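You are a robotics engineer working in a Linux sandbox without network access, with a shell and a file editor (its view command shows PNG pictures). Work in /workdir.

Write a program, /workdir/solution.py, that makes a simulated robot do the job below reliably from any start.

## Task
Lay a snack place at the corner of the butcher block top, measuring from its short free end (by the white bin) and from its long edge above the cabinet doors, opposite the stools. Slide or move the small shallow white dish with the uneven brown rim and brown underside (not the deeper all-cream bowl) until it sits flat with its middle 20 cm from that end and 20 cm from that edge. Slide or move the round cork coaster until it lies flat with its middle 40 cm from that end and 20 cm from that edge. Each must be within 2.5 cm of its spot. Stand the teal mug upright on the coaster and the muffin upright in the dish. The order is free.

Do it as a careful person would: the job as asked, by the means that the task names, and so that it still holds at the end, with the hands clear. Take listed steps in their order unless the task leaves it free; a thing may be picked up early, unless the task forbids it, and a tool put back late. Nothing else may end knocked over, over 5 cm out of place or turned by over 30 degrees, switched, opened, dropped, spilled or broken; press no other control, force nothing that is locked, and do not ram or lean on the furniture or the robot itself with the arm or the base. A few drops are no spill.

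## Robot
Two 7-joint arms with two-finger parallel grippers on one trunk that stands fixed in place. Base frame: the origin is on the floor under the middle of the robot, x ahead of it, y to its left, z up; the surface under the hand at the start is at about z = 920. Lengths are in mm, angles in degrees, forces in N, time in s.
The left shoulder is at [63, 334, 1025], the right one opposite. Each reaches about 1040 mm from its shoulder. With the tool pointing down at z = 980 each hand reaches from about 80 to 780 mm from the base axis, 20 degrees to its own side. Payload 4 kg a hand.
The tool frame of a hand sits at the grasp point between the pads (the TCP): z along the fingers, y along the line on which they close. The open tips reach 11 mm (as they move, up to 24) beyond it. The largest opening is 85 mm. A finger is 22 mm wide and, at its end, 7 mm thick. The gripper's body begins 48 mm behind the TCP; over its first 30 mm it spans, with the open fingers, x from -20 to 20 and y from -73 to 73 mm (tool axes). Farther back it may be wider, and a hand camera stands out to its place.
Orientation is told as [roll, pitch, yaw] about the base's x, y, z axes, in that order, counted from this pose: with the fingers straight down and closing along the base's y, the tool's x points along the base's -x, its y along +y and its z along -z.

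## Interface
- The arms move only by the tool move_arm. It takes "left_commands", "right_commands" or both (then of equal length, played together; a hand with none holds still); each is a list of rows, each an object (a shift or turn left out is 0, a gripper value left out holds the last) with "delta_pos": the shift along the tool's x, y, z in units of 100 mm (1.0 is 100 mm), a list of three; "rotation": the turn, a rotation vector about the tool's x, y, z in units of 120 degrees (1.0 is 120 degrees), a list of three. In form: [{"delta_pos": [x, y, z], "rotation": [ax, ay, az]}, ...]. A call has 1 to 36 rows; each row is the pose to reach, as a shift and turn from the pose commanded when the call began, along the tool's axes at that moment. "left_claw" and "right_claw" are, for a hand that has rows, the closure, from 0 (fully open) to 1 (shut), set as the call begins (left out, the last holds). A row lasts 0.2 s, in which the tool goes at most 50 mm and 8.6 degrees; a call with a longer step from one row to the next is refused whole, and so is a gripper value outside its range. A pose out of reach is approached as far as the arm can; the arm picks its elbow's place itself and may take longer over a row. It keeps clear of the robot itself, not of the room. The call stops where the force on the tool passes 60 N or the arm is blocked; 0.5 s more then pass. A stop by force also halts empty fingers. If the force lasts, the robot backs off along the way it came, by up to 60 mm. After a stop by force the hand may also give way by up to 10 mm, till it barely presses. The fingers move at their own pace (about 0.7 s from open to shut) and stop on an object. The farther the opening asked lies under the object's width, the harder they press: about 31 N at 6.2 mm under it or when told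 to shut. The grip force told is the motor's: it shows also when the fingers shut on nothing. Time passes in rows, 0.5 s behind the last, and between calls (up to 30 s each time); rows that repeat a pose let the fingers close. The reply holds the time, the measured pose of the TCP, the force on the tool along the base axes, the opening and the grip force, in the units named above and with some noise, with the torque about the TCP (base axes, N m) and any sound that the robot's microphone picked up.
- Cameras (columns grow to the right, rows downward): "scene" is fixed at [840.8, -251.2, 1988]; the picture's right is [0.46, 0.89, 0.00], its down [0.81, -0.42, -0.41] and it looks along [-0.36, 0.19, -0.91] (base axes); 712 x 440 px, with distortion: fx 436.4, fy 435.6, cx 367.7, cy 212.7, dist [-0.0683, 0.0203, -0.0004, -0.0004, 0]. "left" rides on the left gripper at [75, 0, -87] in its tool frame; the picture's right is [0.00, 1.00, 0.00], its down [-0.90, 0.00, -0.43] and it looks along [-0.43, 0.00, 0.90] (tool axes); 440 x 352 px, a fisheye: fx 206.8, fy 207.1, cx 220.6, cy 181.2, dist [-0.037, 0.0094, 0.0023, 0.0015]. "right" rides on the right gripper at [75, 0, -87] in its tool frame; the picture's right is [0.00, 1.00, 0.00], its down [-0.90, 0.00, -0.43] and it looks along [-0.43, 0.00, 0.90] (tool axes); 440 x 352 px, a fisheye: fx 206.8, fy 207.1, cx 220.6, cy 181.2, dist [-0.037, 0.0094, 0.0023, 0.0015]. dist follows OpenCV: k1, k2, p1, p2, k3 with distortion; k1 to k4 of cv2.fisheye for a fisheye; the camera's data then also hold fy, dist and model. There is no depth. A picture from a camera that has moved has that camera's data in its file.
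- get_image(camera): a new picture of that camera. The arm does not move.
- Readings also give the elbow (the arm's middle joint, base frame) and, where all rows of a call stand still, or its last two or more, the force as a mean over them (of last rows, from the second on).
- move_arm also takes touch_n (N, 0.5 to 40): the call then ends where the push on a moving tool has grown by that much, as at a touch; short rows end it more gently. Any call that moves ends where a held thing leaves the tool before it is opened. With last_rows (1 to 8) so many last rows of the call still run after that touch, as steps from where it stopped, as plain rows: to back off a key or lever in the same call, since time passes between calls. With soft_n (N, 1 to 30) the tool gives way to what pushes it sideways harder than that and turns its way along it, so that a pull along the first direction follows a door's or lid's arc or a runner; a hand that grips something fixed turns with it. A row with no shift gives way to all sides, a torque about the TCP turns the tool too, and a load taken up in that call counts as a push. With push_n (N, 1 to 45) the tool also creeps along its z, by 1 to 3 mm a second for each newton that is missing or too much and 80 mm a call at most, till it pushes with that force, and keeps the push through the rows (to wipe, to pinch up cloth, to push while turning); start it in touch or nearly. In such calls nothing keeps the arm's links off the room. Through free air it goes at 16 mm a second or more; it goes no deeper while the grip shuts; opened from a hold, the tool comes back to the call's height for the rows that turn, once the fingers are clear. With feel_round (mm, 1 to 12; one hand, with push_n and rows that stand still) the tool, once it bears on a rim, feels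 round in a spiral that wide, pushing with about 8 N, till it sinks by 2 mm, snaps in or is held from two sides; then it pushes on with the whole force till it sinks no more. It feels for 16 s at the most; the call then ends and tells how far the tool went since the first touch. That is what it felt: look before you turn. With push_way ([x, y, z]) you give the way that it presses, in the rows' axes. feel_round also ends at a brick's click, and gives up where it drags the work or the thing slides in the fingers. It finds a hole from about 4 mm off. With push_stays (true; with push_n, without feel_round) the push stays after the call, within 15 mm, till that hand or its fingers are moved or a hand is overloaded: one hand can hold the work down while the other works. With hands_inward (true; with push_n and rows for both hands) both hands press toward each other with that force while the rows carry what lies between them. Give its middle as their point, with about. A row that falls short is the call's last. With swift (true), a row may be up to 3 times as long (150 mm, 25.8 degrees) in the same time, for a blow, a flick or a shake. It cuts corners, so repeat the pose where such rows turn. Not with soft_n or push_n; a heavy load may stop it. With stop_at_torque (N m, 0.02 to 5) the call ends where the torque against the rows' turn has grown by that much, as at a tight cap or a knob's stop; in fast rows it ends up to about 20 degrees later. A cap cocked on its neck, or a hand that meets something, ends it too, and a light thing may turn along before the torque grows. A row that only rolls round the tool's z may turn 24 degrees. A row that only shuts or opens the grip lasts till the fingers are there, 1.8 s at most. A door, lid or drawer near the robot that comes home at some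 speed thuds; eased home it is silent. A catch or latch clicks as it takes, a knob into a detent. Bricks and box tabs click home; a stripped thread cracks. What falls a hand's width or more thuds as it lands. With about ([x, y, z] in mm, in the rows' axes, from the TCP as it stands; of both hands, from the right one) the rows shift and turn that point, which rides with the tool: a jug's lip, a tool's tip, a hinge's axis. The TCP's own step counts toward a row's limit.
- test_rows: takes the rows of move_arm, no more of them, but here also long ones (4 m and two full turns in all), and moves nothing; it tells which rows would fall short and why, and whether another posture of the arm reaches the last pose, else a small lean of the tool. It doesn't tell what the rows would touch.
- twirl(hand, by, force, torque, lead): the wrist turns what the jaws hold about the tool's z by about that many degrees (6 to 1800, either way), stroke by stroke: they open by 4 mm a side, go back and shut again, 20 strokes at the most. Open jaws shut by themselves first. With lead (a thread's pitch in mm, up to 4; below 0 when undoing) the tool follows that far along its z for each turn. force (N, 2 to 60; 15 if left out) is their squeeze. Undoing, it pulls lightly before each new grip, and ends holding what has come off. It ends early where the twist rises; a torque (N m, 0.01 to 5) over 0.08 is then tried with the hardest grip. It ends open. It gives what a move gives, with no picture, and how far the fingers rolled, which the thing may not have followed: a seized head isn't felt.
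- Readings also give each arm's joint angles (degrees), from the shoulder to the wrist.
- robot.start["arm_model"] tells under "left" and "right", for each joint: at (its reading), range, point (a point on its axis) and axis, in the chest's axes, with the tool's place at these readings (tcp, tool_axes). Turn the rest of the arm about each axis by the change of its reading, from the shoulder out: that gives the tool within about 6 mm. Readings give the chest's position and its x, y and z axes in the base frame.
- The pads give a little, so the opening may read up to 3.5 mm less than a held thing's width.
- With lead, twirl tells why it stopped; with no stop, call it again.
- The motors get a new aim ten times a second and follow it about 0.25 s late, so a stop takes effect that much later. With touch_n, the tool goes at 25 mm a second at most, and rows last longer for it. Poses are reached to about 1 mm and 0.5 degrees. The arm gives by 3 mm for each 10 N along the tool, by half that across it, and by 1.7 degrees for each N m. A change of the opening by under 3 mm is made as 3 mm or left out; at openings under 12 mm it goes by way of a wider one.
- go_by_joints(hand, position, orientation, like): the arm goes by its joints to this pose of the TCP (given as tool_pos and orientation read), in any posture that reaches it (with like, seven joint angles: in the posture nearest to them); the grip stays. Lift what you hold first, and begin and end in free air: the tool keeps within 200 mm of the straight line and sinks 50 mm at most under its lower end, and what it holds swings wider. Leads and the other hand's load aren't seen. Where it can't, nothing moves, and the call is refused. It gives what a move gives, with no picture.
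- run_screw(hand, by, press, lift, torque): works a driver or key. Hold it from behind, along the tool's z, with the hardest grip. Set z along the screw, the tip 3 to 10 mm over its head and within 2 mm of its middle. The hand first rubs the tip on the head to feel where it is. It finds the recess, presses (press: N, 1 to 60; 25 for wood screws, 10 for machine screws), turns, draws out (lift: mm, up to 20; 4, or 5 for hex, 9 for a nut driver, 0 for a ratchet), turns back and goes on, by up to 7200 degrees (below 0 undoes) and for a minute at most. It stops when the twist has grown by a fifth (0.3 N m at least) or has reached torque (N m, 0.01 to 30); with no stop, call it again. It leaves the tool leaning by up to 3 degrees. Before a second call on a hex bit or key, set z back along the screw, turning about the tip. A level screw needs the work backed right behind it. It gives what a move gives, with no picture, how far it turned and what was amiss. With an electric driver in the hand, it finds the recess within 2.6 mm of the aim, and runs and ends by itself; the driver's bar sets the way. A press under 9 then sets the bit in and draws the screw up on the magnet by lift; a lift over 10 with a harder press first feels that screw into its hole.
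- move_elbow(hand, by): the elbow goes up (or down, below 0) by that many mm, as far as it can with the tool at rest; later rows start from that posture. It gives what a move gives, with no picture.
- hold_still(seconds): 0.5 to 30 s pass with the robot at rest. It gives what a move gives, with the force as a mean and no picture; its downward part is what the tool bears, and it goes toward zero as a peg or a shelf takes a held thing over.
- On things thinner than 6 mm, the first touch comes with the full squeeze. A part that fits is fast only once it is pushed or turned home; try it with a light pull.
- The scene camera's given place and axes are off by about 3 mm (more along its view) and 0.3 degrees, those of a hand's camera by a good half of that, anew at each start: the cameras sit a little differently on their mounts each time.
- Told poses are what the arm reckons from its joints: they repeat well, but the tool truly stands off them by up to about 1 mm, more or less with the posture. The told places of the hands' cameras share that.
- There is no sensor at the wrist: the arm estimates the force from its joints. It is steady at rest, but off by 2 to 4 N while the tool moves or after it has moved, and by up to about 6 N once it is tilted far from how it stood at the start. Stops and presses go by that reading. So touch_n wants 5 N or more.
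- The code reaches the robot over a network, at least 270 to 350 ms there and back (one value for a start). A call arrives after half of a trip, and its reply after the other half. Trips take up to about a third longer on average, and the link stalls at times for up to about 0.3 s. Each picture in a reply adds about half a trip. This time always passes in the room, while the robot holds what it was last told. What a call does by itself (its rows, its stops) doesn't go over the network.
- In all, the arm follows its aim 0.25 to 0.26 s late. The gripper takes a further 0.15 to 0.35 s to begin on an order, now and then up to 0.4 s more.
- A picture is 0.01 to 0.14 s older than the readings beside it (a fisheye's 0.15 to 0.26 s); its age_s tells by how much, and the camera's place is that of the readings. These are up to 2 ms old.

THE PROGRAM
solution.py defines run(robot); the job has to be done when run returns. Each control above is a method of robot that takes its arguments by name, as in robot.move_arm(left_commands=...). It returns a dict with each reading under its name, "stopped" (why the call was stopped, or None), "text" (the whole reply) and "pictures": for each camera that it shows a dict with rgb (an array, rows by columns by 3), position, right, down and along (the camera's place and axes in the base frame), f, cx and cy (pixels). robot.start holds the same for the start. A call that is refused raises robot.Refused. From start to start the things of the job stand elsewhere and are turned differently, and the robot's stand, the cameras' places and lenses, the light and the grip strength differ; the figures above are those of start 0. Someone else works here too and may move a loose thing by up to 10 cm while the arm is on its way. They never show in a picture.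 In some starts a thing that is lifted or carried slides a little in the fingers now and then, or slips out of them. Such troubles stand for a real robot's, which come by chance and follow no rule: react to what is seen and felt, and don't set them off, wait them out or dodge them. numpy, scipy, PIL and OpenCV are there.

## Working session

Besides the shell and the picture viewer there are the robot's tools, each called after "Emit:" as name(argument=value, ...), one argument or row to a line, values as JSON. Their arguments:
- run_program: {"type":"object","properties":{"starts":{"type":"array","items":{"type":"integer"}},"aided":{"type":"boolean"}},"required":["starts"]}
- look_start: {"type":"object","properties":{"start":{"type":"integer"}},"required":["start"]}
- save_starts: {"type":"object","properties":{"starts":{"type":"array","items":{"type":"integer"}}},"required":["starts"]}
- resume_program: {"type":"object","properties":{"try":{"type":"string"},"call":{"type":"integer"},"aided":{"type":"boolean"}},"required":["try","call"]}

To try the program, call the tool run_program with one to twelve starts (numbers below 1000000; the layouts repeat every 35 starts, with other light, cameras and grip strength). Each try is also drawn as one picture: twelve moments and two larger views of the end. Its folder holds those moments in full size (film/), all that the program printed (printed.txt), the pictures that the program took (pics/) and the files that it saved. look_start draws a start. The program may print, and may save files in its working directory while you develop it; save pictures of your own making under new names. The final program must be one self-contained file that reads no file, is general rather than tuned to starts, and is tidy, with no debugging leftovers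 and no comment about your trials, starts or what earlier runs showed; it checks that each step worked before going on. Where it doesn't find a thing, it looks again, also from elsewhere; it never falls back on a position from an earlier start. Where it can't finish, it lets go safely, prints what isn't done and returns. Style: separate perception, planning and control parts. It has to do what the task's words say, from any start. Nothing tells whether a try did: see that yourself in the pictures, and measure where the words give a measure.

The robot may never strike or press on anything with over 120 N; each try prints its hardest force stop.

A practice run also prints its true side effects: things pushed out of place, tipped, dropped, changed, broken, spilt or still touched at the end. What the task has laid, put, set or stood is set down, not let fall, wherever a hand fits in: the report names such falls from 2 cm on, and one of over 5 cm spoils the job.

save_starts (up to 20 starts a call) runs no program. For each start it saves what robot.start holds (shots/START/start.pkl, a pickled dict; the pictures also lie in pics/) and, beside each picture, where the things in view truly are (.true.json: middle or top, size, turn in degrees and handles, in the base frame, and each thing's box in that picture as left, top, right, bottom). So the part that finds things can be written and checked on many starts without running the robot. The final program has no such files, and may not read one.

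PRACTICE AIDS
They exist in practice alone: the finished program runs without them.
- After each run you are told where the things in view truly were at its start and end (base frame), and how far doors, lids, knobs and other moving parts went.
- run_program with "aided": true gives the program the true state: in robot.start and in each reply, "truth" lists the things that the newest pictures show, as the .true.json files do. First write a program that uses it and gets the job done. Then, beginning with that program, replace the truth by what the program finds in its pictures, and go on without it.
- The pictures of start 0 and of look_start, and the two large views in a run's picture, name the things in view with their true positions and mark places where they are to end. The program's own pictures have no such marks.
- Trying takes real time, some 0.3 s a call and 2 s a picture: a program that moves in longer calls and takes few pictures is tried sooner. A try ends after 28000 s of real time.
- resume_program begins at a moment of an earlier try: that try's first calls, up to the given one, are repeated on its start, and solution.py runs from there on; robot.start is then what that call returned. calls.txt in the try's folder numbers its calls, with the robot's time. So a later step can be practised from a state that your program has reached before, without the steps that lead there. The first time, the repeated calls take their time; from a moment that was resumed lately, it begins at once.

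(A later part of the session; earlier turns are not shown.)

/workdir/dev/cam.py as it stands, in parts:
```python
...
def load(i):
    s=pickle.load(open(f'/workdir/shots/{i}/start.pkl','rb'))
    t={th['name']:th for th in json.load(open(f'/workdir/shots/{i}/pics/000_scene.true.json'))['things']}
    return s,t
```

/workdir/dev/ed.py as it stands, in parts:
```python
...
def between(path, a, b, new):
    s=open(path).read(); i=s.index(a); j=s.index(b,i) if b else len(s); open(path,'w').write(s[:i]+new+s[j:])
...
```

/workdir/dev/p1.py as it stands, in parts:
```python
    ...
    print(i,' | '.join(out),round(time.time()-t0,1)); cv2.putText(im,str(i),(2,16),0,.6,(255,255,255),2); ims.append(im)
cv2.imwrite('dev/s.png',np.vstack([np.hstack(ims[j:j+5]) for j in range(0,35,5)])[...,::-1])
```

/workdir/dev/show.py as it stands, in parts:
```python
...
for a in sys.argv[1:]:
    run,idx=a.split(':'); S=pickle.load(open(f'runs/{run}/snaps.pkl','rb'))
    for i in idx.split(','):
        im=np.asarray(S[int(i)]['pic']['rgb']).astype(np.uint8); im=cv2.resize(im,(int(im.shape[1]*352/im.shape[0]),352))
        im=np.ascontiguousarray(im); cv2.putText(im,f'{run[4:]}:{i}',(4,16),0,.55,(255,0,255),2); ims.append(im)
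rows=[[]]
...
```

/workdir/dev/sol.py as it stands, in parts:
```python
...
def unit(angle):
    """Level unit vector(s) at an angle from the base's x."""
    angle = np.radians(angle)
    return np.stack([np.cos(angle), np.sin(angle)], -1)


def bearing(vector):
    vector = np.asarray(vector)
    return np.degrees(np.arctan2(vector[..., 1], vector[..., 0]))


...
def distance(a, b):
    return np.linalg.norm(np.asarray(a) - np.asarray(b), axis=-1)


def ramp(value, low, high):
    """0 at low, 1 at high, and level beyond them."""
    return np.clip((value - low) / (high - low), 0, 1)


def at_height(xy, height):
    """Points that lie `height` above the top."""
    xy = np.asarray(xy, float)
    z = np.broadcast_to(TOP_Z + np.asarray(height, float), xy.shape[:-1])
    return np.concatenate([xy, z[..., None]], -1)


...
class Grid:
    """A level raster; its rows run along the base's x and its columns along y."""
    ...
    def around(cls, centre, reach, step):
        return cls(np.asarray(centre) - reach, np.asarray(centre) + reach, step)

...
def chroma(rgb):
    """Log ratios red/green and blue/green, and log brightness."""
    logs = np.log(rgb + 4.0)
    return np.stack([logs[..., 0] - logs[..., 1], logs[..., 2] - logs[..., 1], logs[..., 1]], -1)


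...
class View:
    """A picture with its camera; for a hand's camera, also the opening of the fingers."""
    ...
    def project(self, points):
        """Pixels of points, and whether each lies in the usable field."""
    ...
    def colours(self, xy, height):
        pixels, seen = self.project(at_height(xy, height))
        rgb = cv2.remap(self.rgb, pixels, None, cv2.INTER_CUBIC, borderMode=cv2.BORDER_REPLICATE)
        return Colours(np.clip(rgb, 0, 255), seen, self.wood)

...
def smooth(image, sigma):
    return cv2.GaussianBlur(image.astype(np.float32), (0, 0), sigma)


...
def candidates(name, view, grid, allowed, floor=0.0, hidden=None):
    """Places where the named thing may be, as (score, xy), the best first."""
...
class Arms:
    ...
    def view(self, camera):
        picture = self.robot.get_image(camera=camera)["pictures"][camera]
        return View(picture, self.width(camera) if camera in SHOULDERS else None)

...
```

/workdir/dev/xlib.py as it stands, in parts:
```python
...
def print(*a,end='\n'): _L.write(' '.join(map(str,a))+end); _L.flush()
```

```bash
cd /workdir && python - <<'EOF'
import pickle,numpy as np,sys
sys.path.insert(0,'dev'); import sol
S=pickle.load(open('runs/027_start102/snaps.pkl','rb'))
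for i,s in enumerate(S):
    m=s['truth']['muffin']
    if m['tilt']>40:
        v=sol.View(s['pic'],s['opening'] if s['cam']!='scene' else None); px,ok=v.project(np.array(m['centre'],float))
        if ok and (s['cam']!='scene') and np.linalg.norm(v.position-m['centre'])<480: print(i,s['cam'],px.round(),round(np.linalg.norm(v.position-m['centre'])))
print(m)
EOF
grep -h "^sight muffin" runs/02[0-7]_*/log.txt | awk '{n++; if ($0~/turn None/) k++} END{print n,k}'; grep  "^sight muffin" runs/02[0-7]_*/log.txt | grep "turn None" | cut -c1-150
```

```text
17 right [ 82. 143.] 429
18 right [227. 127.] 334
20 right [347.  90.] 421
21 right [146.  18.] 440
24 right [267. 209.] 338
25 right [126. 176.] 377
26 right [ 86. 138.] 420
28 right [123. 140.] 248
29 right [ 77. 171.] 172
32 right [ 80. 143.] 428
33 right [226. 126.] 334
35 right [347.  91.] 422
36 right [145.  17.] 439
39 right [268. 208.] 337
40 right [125. 175.] 377
41 right [ 82. 137.] 426
46 right [ 81. 143.] 429
47 right [226. 125.] 334
49 right [348.  91.] 422
50 right [146.  17.] 439
53 right [267. 208.] 337
54 right [125. 175.] 377
55 right [ 81. 138.] 426
57 right [339.  79.] 477
64 left [244.  12.] 471
66 right [ 81. 144.] 429
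67 right [227. 125.] 333
69 right [348.  90.] 421
70 right [145.  17.] 439
73 right [268. 209.] 337
74 right [126. 175.] 377
75 right [ 88. 138.] 419
78 left [245.  14.] 471
80 right [ 81. 142.] 429
83 right [347.  90.] 421
84 right [146.  18.] 439
87 right [268. 209.] 337
88 right [125. 175.] 377
89 right [ 87. 139.] 419
91 right [ 66. 212.] 477
94 right [ 81. 143.] 429
95 right [227. 126.] 334
97 right [347.  90.] 421
98 right [146.  17.] 438
101 right [267. 209.] 337
102 right [126. 175.] 378
103 right [ 84. 139.] 423
106 left [245.  13.] 471
108 right [ 81. 143.] 429
109 right [227. 126.] 334
111 right [347.  91.] 422
112 right [146.  18.] 440
115 right [267. 210.] 337
116 right [126. 175.] 377
117 right [ 86. 139.] 420
{'name': 'muffin', 'centre': [673.0, -139.0, 952.0], 'size': [75.0, 75.0, 75.0], 'yaw': 61.0, 'tilt': 76, 'foot_top_z': [892.0, 1011.0]}
297 25
runs/020_start19/log.txt:sight muffin [556.9 160.6] err [-18.1   7.6] floor 0.0 turn None -88.0
runs/020_start19/log.txt:sight muffin [ 632.9 -387.4] err [  57.9 -540.4] floor 0.0 turn None -88.0
runs/020_start19/log.txt:sight muffin [554.9 160.6] err [-20.1   7.6] floor 0.0 turn None -88.0
runs/020_start19/log.txt:sight muffin [562.9 140.6] err [-12.1 -12.4] floor 0.0 turn None -88.0
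runs/020_start19/log.txt:sight muffin [ 632.9 -387.4] err [  57.9 -540.4] floor 0.0 turn None -88.0
runs/020_start19/log.txt:sight muffin [ 632.9 -419.4] err [  57.9 -572.4] floor 0.0 turn None -88.0
runs/020_start19/log.txt:sight muffin [556.9 170.6] err [-18.1  17.6] floor 0.0 turn None -88.0
runs/020_start19/log.txt:sight muffin [ 640.9 -409.4] err [  65.9 -562.4] floor 0.0 turn None -88.0
runs/020_start19/log.txt:sight muffin [556.9 160.6] err [-18.1   7.6] floor 0.0 turn None -88.0
runs/020_start19/log.txt:sight muffin [554.9 150.6] err [-20.1  -2.4] floor 0.0 turn None -88.0
runs/020_start19/log.txt:sight muffin [556.9 163.6] err [-18.1  10.6] floor 0.0 turn None -88.0
runs/020_start19/log.txt:sight muffin [ 632.9 -419.4] err [  57.9 -572.4] floor 0.0 turn None -88.0
runs/020_start19/log.txt:sight muffin [554.9 160.6] err [-20.1   7.6] floor 0.0 turn None -88.0
runs/020_start19/log.txt:sight muffin [ 638.9 -409.4] err [  63.9 -562.4] floor 0.0 turn None -88.0
runs/020_start19/log.txt:sight muffin [556.9 170.6] err [-18.1  17.6] floor 0.0 turn None -88.0
runs/027_start102/log.txt:sight muffin [ 632.5 -392.7] err [ -40.5 -253.7] floor 0.0 turn None 61.0
runs/027_start102/log.txt:sight muffin [ 624.5 -400.7] err [ -48.5 -261.7] floor 0.0 turn None 61.0
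runs/027_start102/log.txt:sight muffin [ 624.5 -402.7] err [ -48.5 -263.7] floor 0.0 turn None 61.0
runs/027_start102/log.txt:sight muffin [ 630.3 -421.5] err [ -42.7 -282.5] floor 0.0 turn None 61.0
runs/027_start102/log.txt:sight muffin [ 634.5 -390.7] err [ -38.5 -251.7] floor 0.0 turn None 61.0
runs/027_start102/log.txt:sight muffin [ 634.5 -390.7] err [ -38.5 -251.7] floor 0.0 turn None 61.0
runs/027_start102/log.txt:sight muffin [ 726.1 -488.7] err [  53.1 -349.7] floor 0.0 turn None 61.0
runs/027_start102/log.txt:sight muffin [ 698.1 -481.7] err [  25.1 -342.7] floor 0.0 turn None 61.0
runs/027_start102/log.txt:sight muffin [ 630.5 -396.7] err [ -42.5 -257.7] floor 0.0 turn None 61.0
runs/027_start102/log.txt:sight muffin [ 634.5 -392.7] err [ -38.5 -253.7] floor 0.0 turn None 61.0
```

```bash
cd /workdir && cat > dev/crop.py <<'EOF'
import sys,pickle,cv2,numpy as np
sys.path.insert(0,'dev'); import sol
ims=[]
for a in sys.argv[1:]:
    run,idx=a.split(':'); S=pickle.load(open(f'runs/{run}/snaps.pkl','rb'))
    for i in idx.split(','):
        s=S[int(i)]; m=s['truth']['muffin']; v=sol.View(s['pic'],None)
        g=sol.Grid.around(np.array(m['centre'][:2]),70,0.5); c=v.colours(g.xy,45)
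        im=np.ascontiguousarray(c.rgb.astype(np.uint8)); cv2.putText(im,f'{run[4:]}:{i}',(4,16),0,.5,(255,0,255),1)
        k=np.zeros_like(im); k[c.grey]=(128,128,128); k[c.white]=255; k[c.wood]=(120,70,20); k[c.yellow]=(200,200,0)
        ims.append(np.vstack([im,k]))
rows=[np.hstack(ims[i:i+5]) for i in range(0,len(ims),5)]; W=max(r.shape[1] for r in rows)
cv2.imwrite('dev/s.png',np.vstack([np.pad(r,((0,0),(0,W-r.shape[1]),(0,0))) for r in rows])[...,::-1])
EOF
python - <<'EOF'
import pickle,numpy as np,sys
sys.path.insert(0,'/workdir/dev'); import sol
S=pickle.load(open('/workdir/runs/020_start19/snaps.pkl','rb'))
for i,s in enumerate(S):
    m=s['truth']['muffin']
    if m['tilt']>40:
        v=sol.View(s['pic'],s['opening'] if s['cam']!='scene' else None); px,ok=v.project(np.array(m['centre'],float))
        if ok and (s['cam']!='scene') and np.linalg.norm(v.position-m['centre'])<380: print(i,s['cam'],px.round(),round(np.linalg.norm(v.position-m['centre'])),end='; ')
print(m)
EOF
python dev/crop.py 027_start102:18,24,25,28,29,16
```

```text
14 right [225. 225.] 137; 15 right [225. 225.] 137; 18 left [222. 124.] 331; 19 left [265.  55.] 371; 20 left [222. 127.] 331; 31 left [130. 122.] 321; 34 left [222. 124.] 331; 35 left [265.  55.] 370; 36 left [221. 126.] 331; 38 left [211. 135.] 332; 53 left [223. 125.] 331; 54 left [265.  55.] 371; 55 left [228. 125.] 331; 64 left [271.  73.] 352; 68 left [222. 124.] 331; 69 left [264.  54.] 370; 70 left [222. 128.] 331; 72 left [215. 127.] 331; 73 left [230. 146.] 227; 76 left [222. 125.] 331; 77 left [265.  55.] 371; 78 left [221. 125.] 331; 87 left [271.  72.] 353; 91 left [222. 124.] 331; 92 left [265.  55.] 371; 93 left [228. 126.] 331; {'name': 'muffin', 'centre': [575.0, 153.0, 954.0], 'size': [75.0, 75.0, 75.0], 'yaw':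 -88.0, 'tilt': 70, 'foot_top_z': [892.0, 1016.0]}
```

View /workdir/dev/s.png

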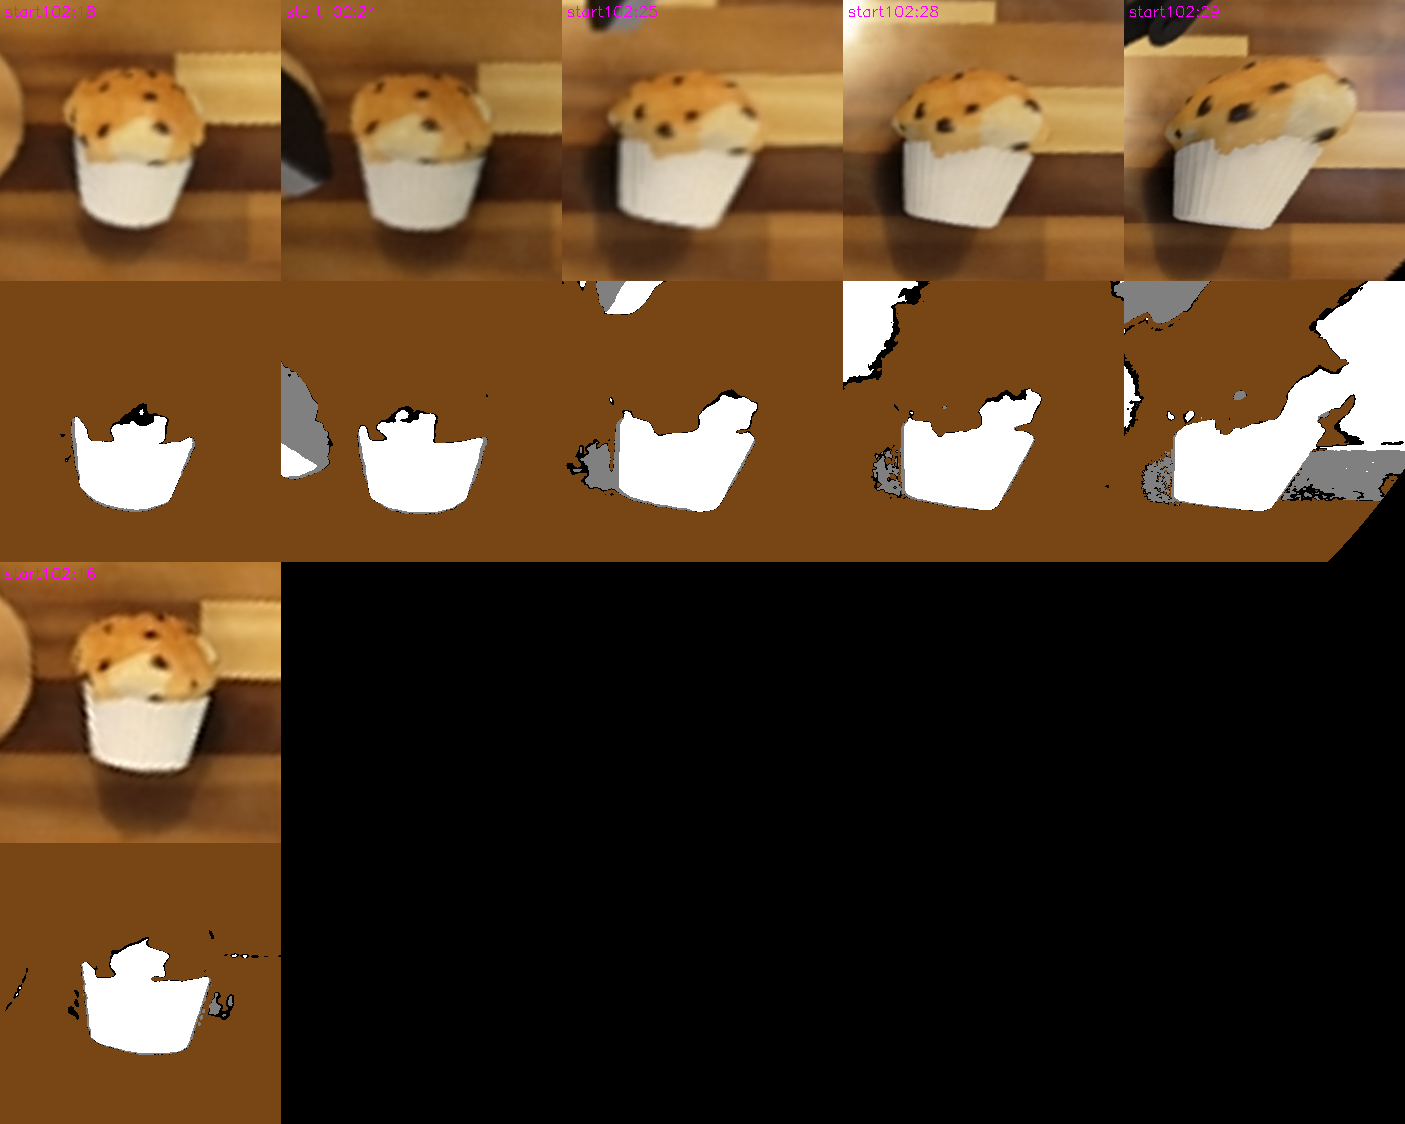

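```bash
cd /workdir && cat > dev/l1.py <<'EOF'
import sys,pickle,cv2,numpy as np,time
sys.path.insert(0,'dev'); from sol import *
LYING_TILT, LYING_HEIGHT = 75.0, 35.0     # of its axis from upright, and of the cap's middle
def outlines():
    """rows: along the axis from the cap's middle, across, toward the eye; and the normal's along, across"""
    arc=np.arange(30.,151.,20.)
    z=np.arange(-44.,-15.,5.); r=22.5+(z+48)*7.5/36
    seam=np.column_stack([np.full(len(arc),-12.),30*unit(arc),np.ones(len(arc)),0*arc])
    foot=np.column_stack([np.full(len(arc),-48.),22.5*unit(arc),-np.ones(len(arc)),0*arc])
    sides=[np.column_stack([z,k*r,0*z,0*z,k+0*z]) for k in (1,-1)]
    ang=np.arange(-100.,101.,12.5)
    dome=np.column_stack([unit(ang)*[27,35.5],0*ang,unit(ang)])
    return np.vstack([seam,foot,*sides]), np.vstack([seam*[1,1,1,-1,-1],dome])
CUP,CAP=outlines()
def fit_lying(view,near,floor,reach=30):
    outline,sign=(CAP,-1) if floor else (CUP,1)
    blue=smooth(chroma(view.rgb)[...,1],0.8)
    ways,places=np.arange(0.,360.,6.),Grid.around(near,reach,2.).xy.reshape(-1,2)
    axis=np.column_stack([np.sin(np.radians(LYING_TILT))*unit(ways),np.full(len(ways),np.cos(np.radians(LYING_TILT)))])
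    across=np.cross(view.position-at_height(near,floor+LYING_HEIGHT),axis); across/=distance(across,0)[:,None]
    frames=np.stack([axis,across,np.cross(axis,across)],1)
    tones=[]
    for side in (-3.,3.):
        own=outline[:,:3]+side*np.pad(outline[:,3:],((0,0),(0,1)))
        pixels,_=view.project(at_height(places,floor+LYING_HEIGHT)[:,None,None]+own@frames)
        tones.append(ndimage.map_coordinates(blue,[pixels[...,1],pixels[...,0]],order=1))
    score=ramp(sign*(tones[0]-tones[1]),0.0,0.3).mean(-1)
    weight=ramp(score,score.max()-0.06,score.max())
    return score.max(),weight.sum(1)@places/weight.sum(),bearing(weight.sum(0)@unit(ways))
if __name__=='__main__':
  for run,idx in (('027_start102',(16,17,18,20,21,24,25,26,28,29)),('020_start19',(14,18,19,20,31,38,64,72,73))):
    S=pickle.load(open(f'runs/{run}/snaps.pkl','rb'))
    for i in idx:
        s=S[i]; c=np.array(s['truth']['muffin']['centre'][:2]); v=View(s['pic'],s['opening'] if s['cam']!='scene' else None)
        g=Grid.around(c,300,2.); f=candidates('muffin',v,g,distance(g.xy,c)<220)
        t=time.time(); sc,xy,h=fit_lying(v,c+[7,-9],0)
        print(run,i,s['cam'],'fit',round(sc,2),(xy-10.5*unit(h)-c).round(1),round(h),round(time.time()-t,1),'cands',[(round(float(a),2),(b-c).round().tolist()) for a,b in f[:4]])
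EOF
python dev/l1.py
```

```text
027_start102 16 scene fit 0.91 [-7.4 -0.2] 175 0.6 cands [(0.38, [-24.0, 4.0]), (0.3, [-64.0, -160.0]), (0.24, [84.0, -92.0]), (0.17, [-14.0, -60.0])]
027_start102 17 right fit 0.83 [ 3.1 -3.8] 166 0.5 cands [(0.44, [-14.0, -28.0]), (0.26, [-62.0, -182.0]), (0.23, [-4.0, -178.0]), (0.22, [74.0, -122.0])]
027_start102 18 right fit 0.78 [ 6.1 -2.7] 168 0.5 cands [(0.39, [-12.0, -24.0]), (0.34, [-58.0, -156.0]), (0.25, [-4.0, -138.0]), (0.25, [-14.0, -64.0])]
027_start102 20 right fit 0.64 [10.2 -9.2] -161 0.5 cands [(0.68, [-12.0, 0.0]), (0.3, [-78.0, -140.0]), (0.18, [-48.0, -60.0]), (0.16, [-92.0, -92.0])]
027_start102 21 right fit 0.49 [ 2.1 -8.2] 138 0.7 cands [(0.6, [-14.0, -18.0]), (0.21, [-210.0, -36.0]), (0.2, [-76.0, -174.0]), (0.17, [-94.0, -126.0])]
027_start102 24 right fit 0.8 [ 5.  -3.6] 177 0.6 cands [(0.32, [-8.0, -24.0]), (0.19, [84.0, -74.0]), (0.15, [26.0, 152.0]), (0.06, [66.0, 40.0])]
027_start102 25 right fit 0.77 [ 3.7 -2.9] 168 0.6 cands [(0.28, [-36.0, -22.0]), (0.22, [4.0, -172.0]), (0.2, [92.0, -124.0]), (0.18, [-36.0, -186.0])]
027_start102 26 right fit 0.83 [ 2.9 -3.6] 167 0.7 cands [(0.39, [-14.0, -28.0]), (0.27, [-4.0, -178.0]), (0.22, [-60.0, -182.0]), (0.2, [76.0, -122.0])]
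027_start102 28 right fit 0.85 [ 2.5 -3.7] 171 0.6 cands [(0.37, [-24.0, -6.0]), (0.29, [-54.0, -160.0]), (0.27, [12.0, -150.0]), (0.21, [94.0, -120.0])]
027_start102 29 right fit 0.79 [ 2.4 -3.7] 172 0.6 cands [(0.37, [-28.0, -24.0]), (0.28, [34.0, -134.0]), (0.25, [76.0, -92.0]), (0.22, [-30.0, -208.0])]
020_start19 14 right fit 0.54 [2.9 1. ] -109 0.6 cands [(0.52, [-4.0, 2.0]), (0.09, [108.0, -72.0])]
020_start19 18 left fit 0.94 [2.1 0. ] 160 0.5 cands [(0.37, [-16.0, 12.0]), (0.15, [4.0, -44.0]), (0.13, [102.0, -108.0]), (0.07, [22.0, -218.0])]
020_start19 19 left fit 0.64 [  4.1 -13.1] -149 0.6 cands [(0.63, [-16.0, 4.0]), (0.14, [-100.0, 194.0]), (0.12, [-144.0, -74.0]), (0.12, [-130.0, -22.0])]
020_start19 20 left fit 0.96 [ 1.6 -0.1] 161 0.6 cands [(0.42, [-18.0, 12.0]), (0.14, [104.0, -110.0]), (0.06, [166.0, -2.0])]
020_start19 31 left fit 0.82 [ 1.3 -0.2] 156 0.7 cands [(0.54, [-30.0, -6.0]), (0.2, [-136.0, 42.0]), (0.12, [-72.0, -150.0]), (0.12, [-56.0, -54.0])]
020_start19 38 left fit 0.97 [ 1.2 -0. ] 161 0.5 cands [(0.33, [-18.0, 10.0]), (0.11, [104.0, -112.0]), (0.1, [-60.0, -140.0]), (0.09, [-92.0, -162.0])]
020_start19 64 left fit 0.72 [1.9 0.2] 162 0.5 cands [(0.48, [-16.0, 16.0]), (0.16, [-60.0, 184.0]), (0.14, [-94.0, 194.0]), (0.12, [-102.0, 2.0])]
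020_start19 72 left fit 0.94 [ 2. -0.] 161 0.5 cands [(0.43, [-18.0, 10.0]), (0.1, [102.0, -112.0]), (0.09, [-94.0, -192.0]), (0.07, [-64.0, -154.0])]
020_start19 73 left fit 1.0 [0.9 0.1] 160 0.5 cands [(0.29, [-22.0, 18.0]), (0.14, [124.0, -114.0]), (0.11, [10.0, -44.0]), (0.1, [-184.0, -66.0])]
```

```bash
cd /workdir && cat dev/ed.py && cp -r src dev/src_v2 && cat > dev/l2.py <<'EOF'
# false positives of the lying fit on views without a lying muffin
import sys,glob; sys.path.insert(0,'dev'); from l1 import *
from multiprocessing import Pool
def one(run):
    out=[]
    S=pickle.load(open(run+'/snaps.pkl','rb'))
    for i,s in enumerate(S):
        m=s['truth'].get('muffin')
        if not m or s['cam']=='scene' or (s['opening'] or 85)<80: continue
        if 'start102' in run and i>31 or 'start19' in run and i>40: continue
        v=View(s['pic'],s['opening']); c=np.array(m['centre'][:2])
        aim=(v.position+v.axes[2]*(965-v.position[2])/v.axes[2][2])[:2]
        g=Grid.around(aim,310,2.); f=candidates('muffin',v,g,distance(g.xy,aim)<220)
        for sc,xy in f[:3]:
            if sc<0.2 or (m['tilt']>40 and distance(xy,c)<45): continue
            d=np.array(s['truth']['game dish']['centre'][:2]); fl=7 if distance(xy,d)<48 else 0
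            r=fit_lying(v,xy,fl); near=min(s['truth'].values(),key=lambda t:distance(t['centre'][:2],r[1]-30*unit(r[2])))['name']
            out.append((round(r[0],2),run[5:],i,round(float(sc),2),near,fl,round(float(distance(xy,c)))))
    return out
if __name__=='__main__':
    R=sum(Pool(4).map(one,sorted(glob.glob('runs/027_*'))+['runs/020_start19']),[])
    R.sort(reverse=True); print(len(R))
    print('not the muffin'); [print(r) for r in [r for r in R if r[-1]>45][:12]]
    print('upright muffin'); [print(r) for r in [r for r in R if r[-1]<=45][:12]]
EOF
nproc; time python dev/l2.py
```

```text
def sub(path, old, new, count=1):
    s=open(path).read(); assert old in s, (path, old[:60]); open(path,'w').write(s.replace(old,new,count))
def between(path, a, b, new):
    s=open(path).read(); i=s.index(a); j=s.index(b,i) if b else len(s); open(path,'w').write(s[:i]+new+s[j:])
H,P,C,D,E=('src/a_head.py','src/b_perc.py','src/c_plan.py','src/d_ctrl.py','src/e_job.py')
2multiprocessing.pool.RemoteTraceback: 
"""
Traceback (most recent call last):
  File "/workdir/dev/l2.py", line 17, in one
    r=fit_lying(v,xy,fl); near=min(s['truth'].values(),key=lambda t:distance(t['centre'][:2],r[1]-30*unit(r[2])))['name']
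                               ~~~^^^^^^^^^^^^^^^^^^^^^^^^^^^^^^^^^^^^^^^^^^^^^^^^^^^^^^^^^^^^^^^^^^^^^^^^^^^^^^^
  File "/workdir/dev/l2.py", line 17, in <lambda>
    r=fit_lying(v,xy,fl); near=min(s['truth'].values(),key=lambda t:distance(t['centre'][:2],r[1]-30*unit(r[2])))['name']
                                                                             ~^^^^^^^^^^
KeyError: 'centre'
"""

The above exception was the direct cause of the following exception:

Traceback (most recent call last):
  File "/workdir/dev/l2.py", line 21, in <module>
    R=sum(Pool(4).map(one,sorted(glob.glob('runs/027_*'))+['runs/020_start19']),[])
          ~~~~~~~~~~~^^^^^^^^^^^^^^^^^^^^^^^^^^^^^^^^^^^^^^^^^^^^^^^^^^^^^^^^^^
KeyError: 'centre'

real	0m6.011s
user	0m9.249s
sys	0m1.669s
```

```bash
cd /workdir && sed -i "s/distance(t\['centre'\]\[:2\]/distance(t.get('centre',[9e3,0])[:2]/; s/Pool(4)/Pool(2)/" dev/l2.py && time python dev/l2.py
```

```text
274
not the muffin
(np.float32(0.7), '020_start19', 33, 0.36, 'spoon', 0, 642)
(np.float32(0.68), '027_start102', 26, 0.35, 'spoon', 0, 340)
(np.float32(0.68), '020_start19', 17, 0.42, 'spoon', 0, 574)
(np.float32(0.67), '027_start102', 26, 0.39, 'spoon', 0, 284)
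(np.float32(0.67), '027_start102', 17, 0.44, 'spoon', 0, 341)
(np.float32(0.67), '020_start19', 33, 0.42, 'spoon', 0, 574)
(np.float32(0.67), '020_start19', 17, 0.37, 'spoon', 0, 642)
(np.float32(0.66), '027_start102', 17, 0.41, 'spoon', 0, 287)
(np.float32(0.66), '020_start19', 27, 0.3, 'spoon', 0, 639)
(np.float32(0.64), '027_start130', 4, 0.31, 'spoon', 0, 347)
(np.float32(0.64), '020_start19', 27, 0.36, 'spoon', 0, 571)
(np.float32(0.62), '027_start130', 4, 0.26, 'spoon', 0, 414)
upright muffin
(np.float32(0.89), '027_start100', 29, 0.71, 'muffin', 7, 14)
(np.float32(0.88), '027_start100', 22, 0.54, 'muffin', 7, 16)
(np.float32(0.87), '027_start104', 36, 0.81, 'muffin', 7, 1)
(np.float32(0.87), '027_start101', 26, 0.6, 'muffin', 7, 27)
(np.float32(0.86), '027_start2', 22, 0.65, 'muffin', 7, 25)
(np.float32(0.86), '027_start100', 33, 0.68, 'muffin', 7, 15)
(np.float32(0.84), '027_start2', 33, 0.68, 'muffin', 7, 24)
(np.float32(0.84), '027_start2', 29, 0.66, 'muffin', 7, 8)
(np.float32(0.84), '027_start130', 41, 0.67, 'game dish', 7, 7)
(np.float32(0.84), '027_start104', 35, 0.81, 'muffin', 7, 0)
(np.float32(0.84), '027_start104', 18, 0.82, 'muffin', 7, 1)
(np.float32(0.84), '027_start101', 37, 0.55, 'muffin', 7, 23)
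real	1m29.995s
user	2m40.032s
sys	0m14.425s
```

```bash
cd /workdir && python - <<'EOF'
import sys; sys.path.insert(0,'dev'); from ed import *
between('dev/l1.py','def outlines','def fit_lying','''def outlines():
    arc=np.linspace(35.,145.,7); one=np.ones(7)
    z=np.linspace(-44.,-18.,7); r=22.5+(z+48)*7.5/36
    seam=np.column_stack([-12*one,30*unit(arc),one,0*one])
    foot=np.column_stack([-48*one,22.5*unit(arc),-one,0*one])
    sides=[np.column_stack([z,k*r,0*one,0*one,k*one]) for k in (1,-1)]
    domes=[np.column_stack([unit(a)*[27,35.5],0*one,unit(a)]) for a in np.linspace(-100,100,21).reshape(3,7)]
    return np.vstack([seam,foot,*sides]), np.vstack([seam*[1,1,1,-1,-1],*domes])
CUP,CAP=outlines()
''')
sub('dev/l1.py',"score=ramp(sign*(tones[0]-tones[1]),0.0,0.3).mean(-1)","score=ramp(sign*(tones[0]-tones[1]),0.0,0.3).reshape(len(places),len(ways),4,7).mean(-1).prod(-1)**0.25")
sub('dev/l2.py',"round(float(distance(xy,c)))))","round(float(bearing([v.position[2]-965,distance(v.position[:2],xy)]))),round(float(v.colours((r[1]-33*unit(r[2])+np.array([[-12],[0],[12]])*unit(r[2]+90))[None],50).light.mean()),2),round(float(distance(xy,c)))))")
sub('dev/l2.py',"    print('upright muffin')","    print('upright from above'); [print(r) for r in [r for r in R if r[-1]<=45 and r[-3]<15][:5]]\n    print('upright muffin')")
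sub('dev/l1.py',"round(time.time()-t,1),","round(float(v.colours((xy-33*unit(h)+np.array([[-12],[0],[12]])*unit(h+90))[None],50).light.mean()),2),")
EOF
python dev/l1.py | cut -c1-75; python dev/l2.py
```

```text
027_start102 16 scene fit 0.91 [-7.3 -0.3] 176 0.85 cands [(0.38, [-24.0, 4
027_start102 17 right fit 0.83 [ 3.3 -3.8] 165 0.86 cands [(0.44, [-14.0, -
027_start102 18 right fit 0.75 [ 4.  -4.2] 175 0.8 cands [(0.39, [-12.0, -2
027_start102 20 right fit 0.59 [ 9.2 -5.3] -174 0.82 cands [(0.68, [-12.0, 
027_start102 21 right fit 0.5 [3.5 0.3] 147 0.88 cands [(0.6, [-14.0, -18.0
027_start102 24 right fit 0.77 [ 5.5 -2.9] 177 0.82 cands [(0.32, [-8.0, -2
027_start102 25 right fit 0.76 [ 3.9 -3.1] 167 0.83 cands [(0.28, [-36.0, -
027_start102 26 right fit 0.82 [ 3.  -3.8] 166 0.85 cands [(0.39, [-14.0, -
027_start102 28 right fit 0.85 [ 2.5 -3.6] 171 0.77 cands [(0.37, [-24.0, -
027_start102 29 right fit 0.8 [ 2.4 -3.6] 171 0.83 cands [(0.37, [-28.0, -2
020_start19 14 right fit 0.57 [ 9.4 -0.8] -104 0.24 cands [(0.52, [-4.0, 2.
020_start19 18 left fit 0.94 [ 2.3 -0. ] 161 0.72 cands [(0.37, [-16.0, 12.
020_start19 19 left fit 0.59 [ 6.5 -8. ] -145 0.68 cands [(0.63, [-16.0, 4.
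020_start19 20 left fit 0.95 [ 1.8 -0.1] 161 0.73 cands [(0.42, [-18.0, 12.
020_start19 31 left fit 0.81 [ 1.5 -0.2] 156 0.7 cands [(0.54, [-30.0, -6.0
020_start19 38 left fit 0.97 [ 1.4 -0. ] 161 0.72 cands [(0.33, [-18.0, 10.
020_start19 64 left fit 0.71 [ 1.9 -0.1] 162 0.77 cands [(0.48, [-16.0, 16.
020_start19 72 left fit 0.93 [2.1 0.1] 160 0.75 cands [(0.43, [-18.0, 10.0]
020_start19 73 left fit 1.0 [0.9 0.1] 160 0.75 cands [(0.29, [-22.0, 18.0])
274
not the muffin
(np.float32(0.67), '027_start102', 26, 0.35, 'spoon', 0, 19, 0.32, 340)
(np.float32(0.67), '020_start19', 33, 0.36, 'spoon', 0, 16, 0.38, 642)
(np.float32(0.67), '020_start19', 27, 0.3, 'spoon', 0, 19, 0.36, 639)
(np.float32(0.67), '020_start19', 17, 0.37, 'spoon', 0, 16, 0.38, 642)
(np.float32(0.66), '027_start102', 17, 0.44, 'spoon', 0, 17, 0.35, 341)
(np.float32(0.65), '020_start19', 17, 0.42, 'spoon', 0, 2, 0.4, 574)
(np.float32(0.64), '027_start102', 26, 0.39, 'spoon', 0, 5, 0.32, 284)
(np.float32(0.63), '027_start102', 17, 0.41, 'spoon', 0, 3, 0.33, 287)
(np.float32(0.63), '020_start19', 33, 0.42, 'spoon', 0, 2, 0.37, 574)
(np.float32(0.61), '027_start130', 4, 0.31, 'spoon', 0, 18, 0.37, 347)
(np.float32(0.6), '027_start102', 25, 0.27, 'spoon', 0, 29, -0.2, 344)
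(np.float32(0.6), '020_start19', 27, 0.36, 'spoon', 0, 5, 0.36, 571)
upright from above
(np.float32(0.86), '027_start104', 36, 0.81, 'muffin', 7, 0, 0.52, 1)
(np.float32(0.85), '027_start104', 18, 0.82, 'muffin', 7, 0, 0.52, 1)
(np.float32(0.84), '027_start104', 35, 0.81, 'muffin', 7, 0, 0.52, 0)
(np.float32(0.77), '027_start2', 31, 0.83, 'muffin', 7, 1, 0.54, 2)
(np.float32(0.77), '027_start122', 17, 0.82, 'muffin', 7, 1, 0.38, 3)
upright muffin
(np.float32(0.91), '027_start100', 22, 0.54, 'muffin', 7, 38, 0.39, 16)
(np.float32(0.9), '027_start100', 29, 0.71, 'muffin', 7, 31, 0.5, 14)
(np.float32(0.87), '027_start101', 26, 0.6, 'muffin', 7, 38, 0.44, 27)
(np.float32(0.87), '027_start100', 33, 0.68, 'muffin', 7, 31, 0.46, 15)
(np.float32(0.86), '027_start104', 36, 0.81, 'muffin', 7, 0, 0.52, 1)
(np.float32(0.85), '027_start2', 33, 0.68, 'muffin', 7, 31, 0.63, 24)
(np.float32(0.85), '027_start2', 29, 0.66, 'muffin', 7, 30, 0.63, 8)
(np.float32(0.85), '027_start2', 22, 0.65, 'muffin', 7, 38, 0.64, 25)
(np.float32(0.85), '027_start130', 41, 0.67, 'game dish', 7, 37, 0.62, 7)
(np.float32(0.85), '027_start104', 18, 0.82, 'muffin', 7, 0, 0.52, 1)
(np.float32(0.84), '027_start104', 35, 0.81, 'muffin', 7, 0, 0.52, 0)
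(np.float32(0.83), '027_start101', 37, 0.55, 'muffin', 7, 31, 0.45, 23)
```

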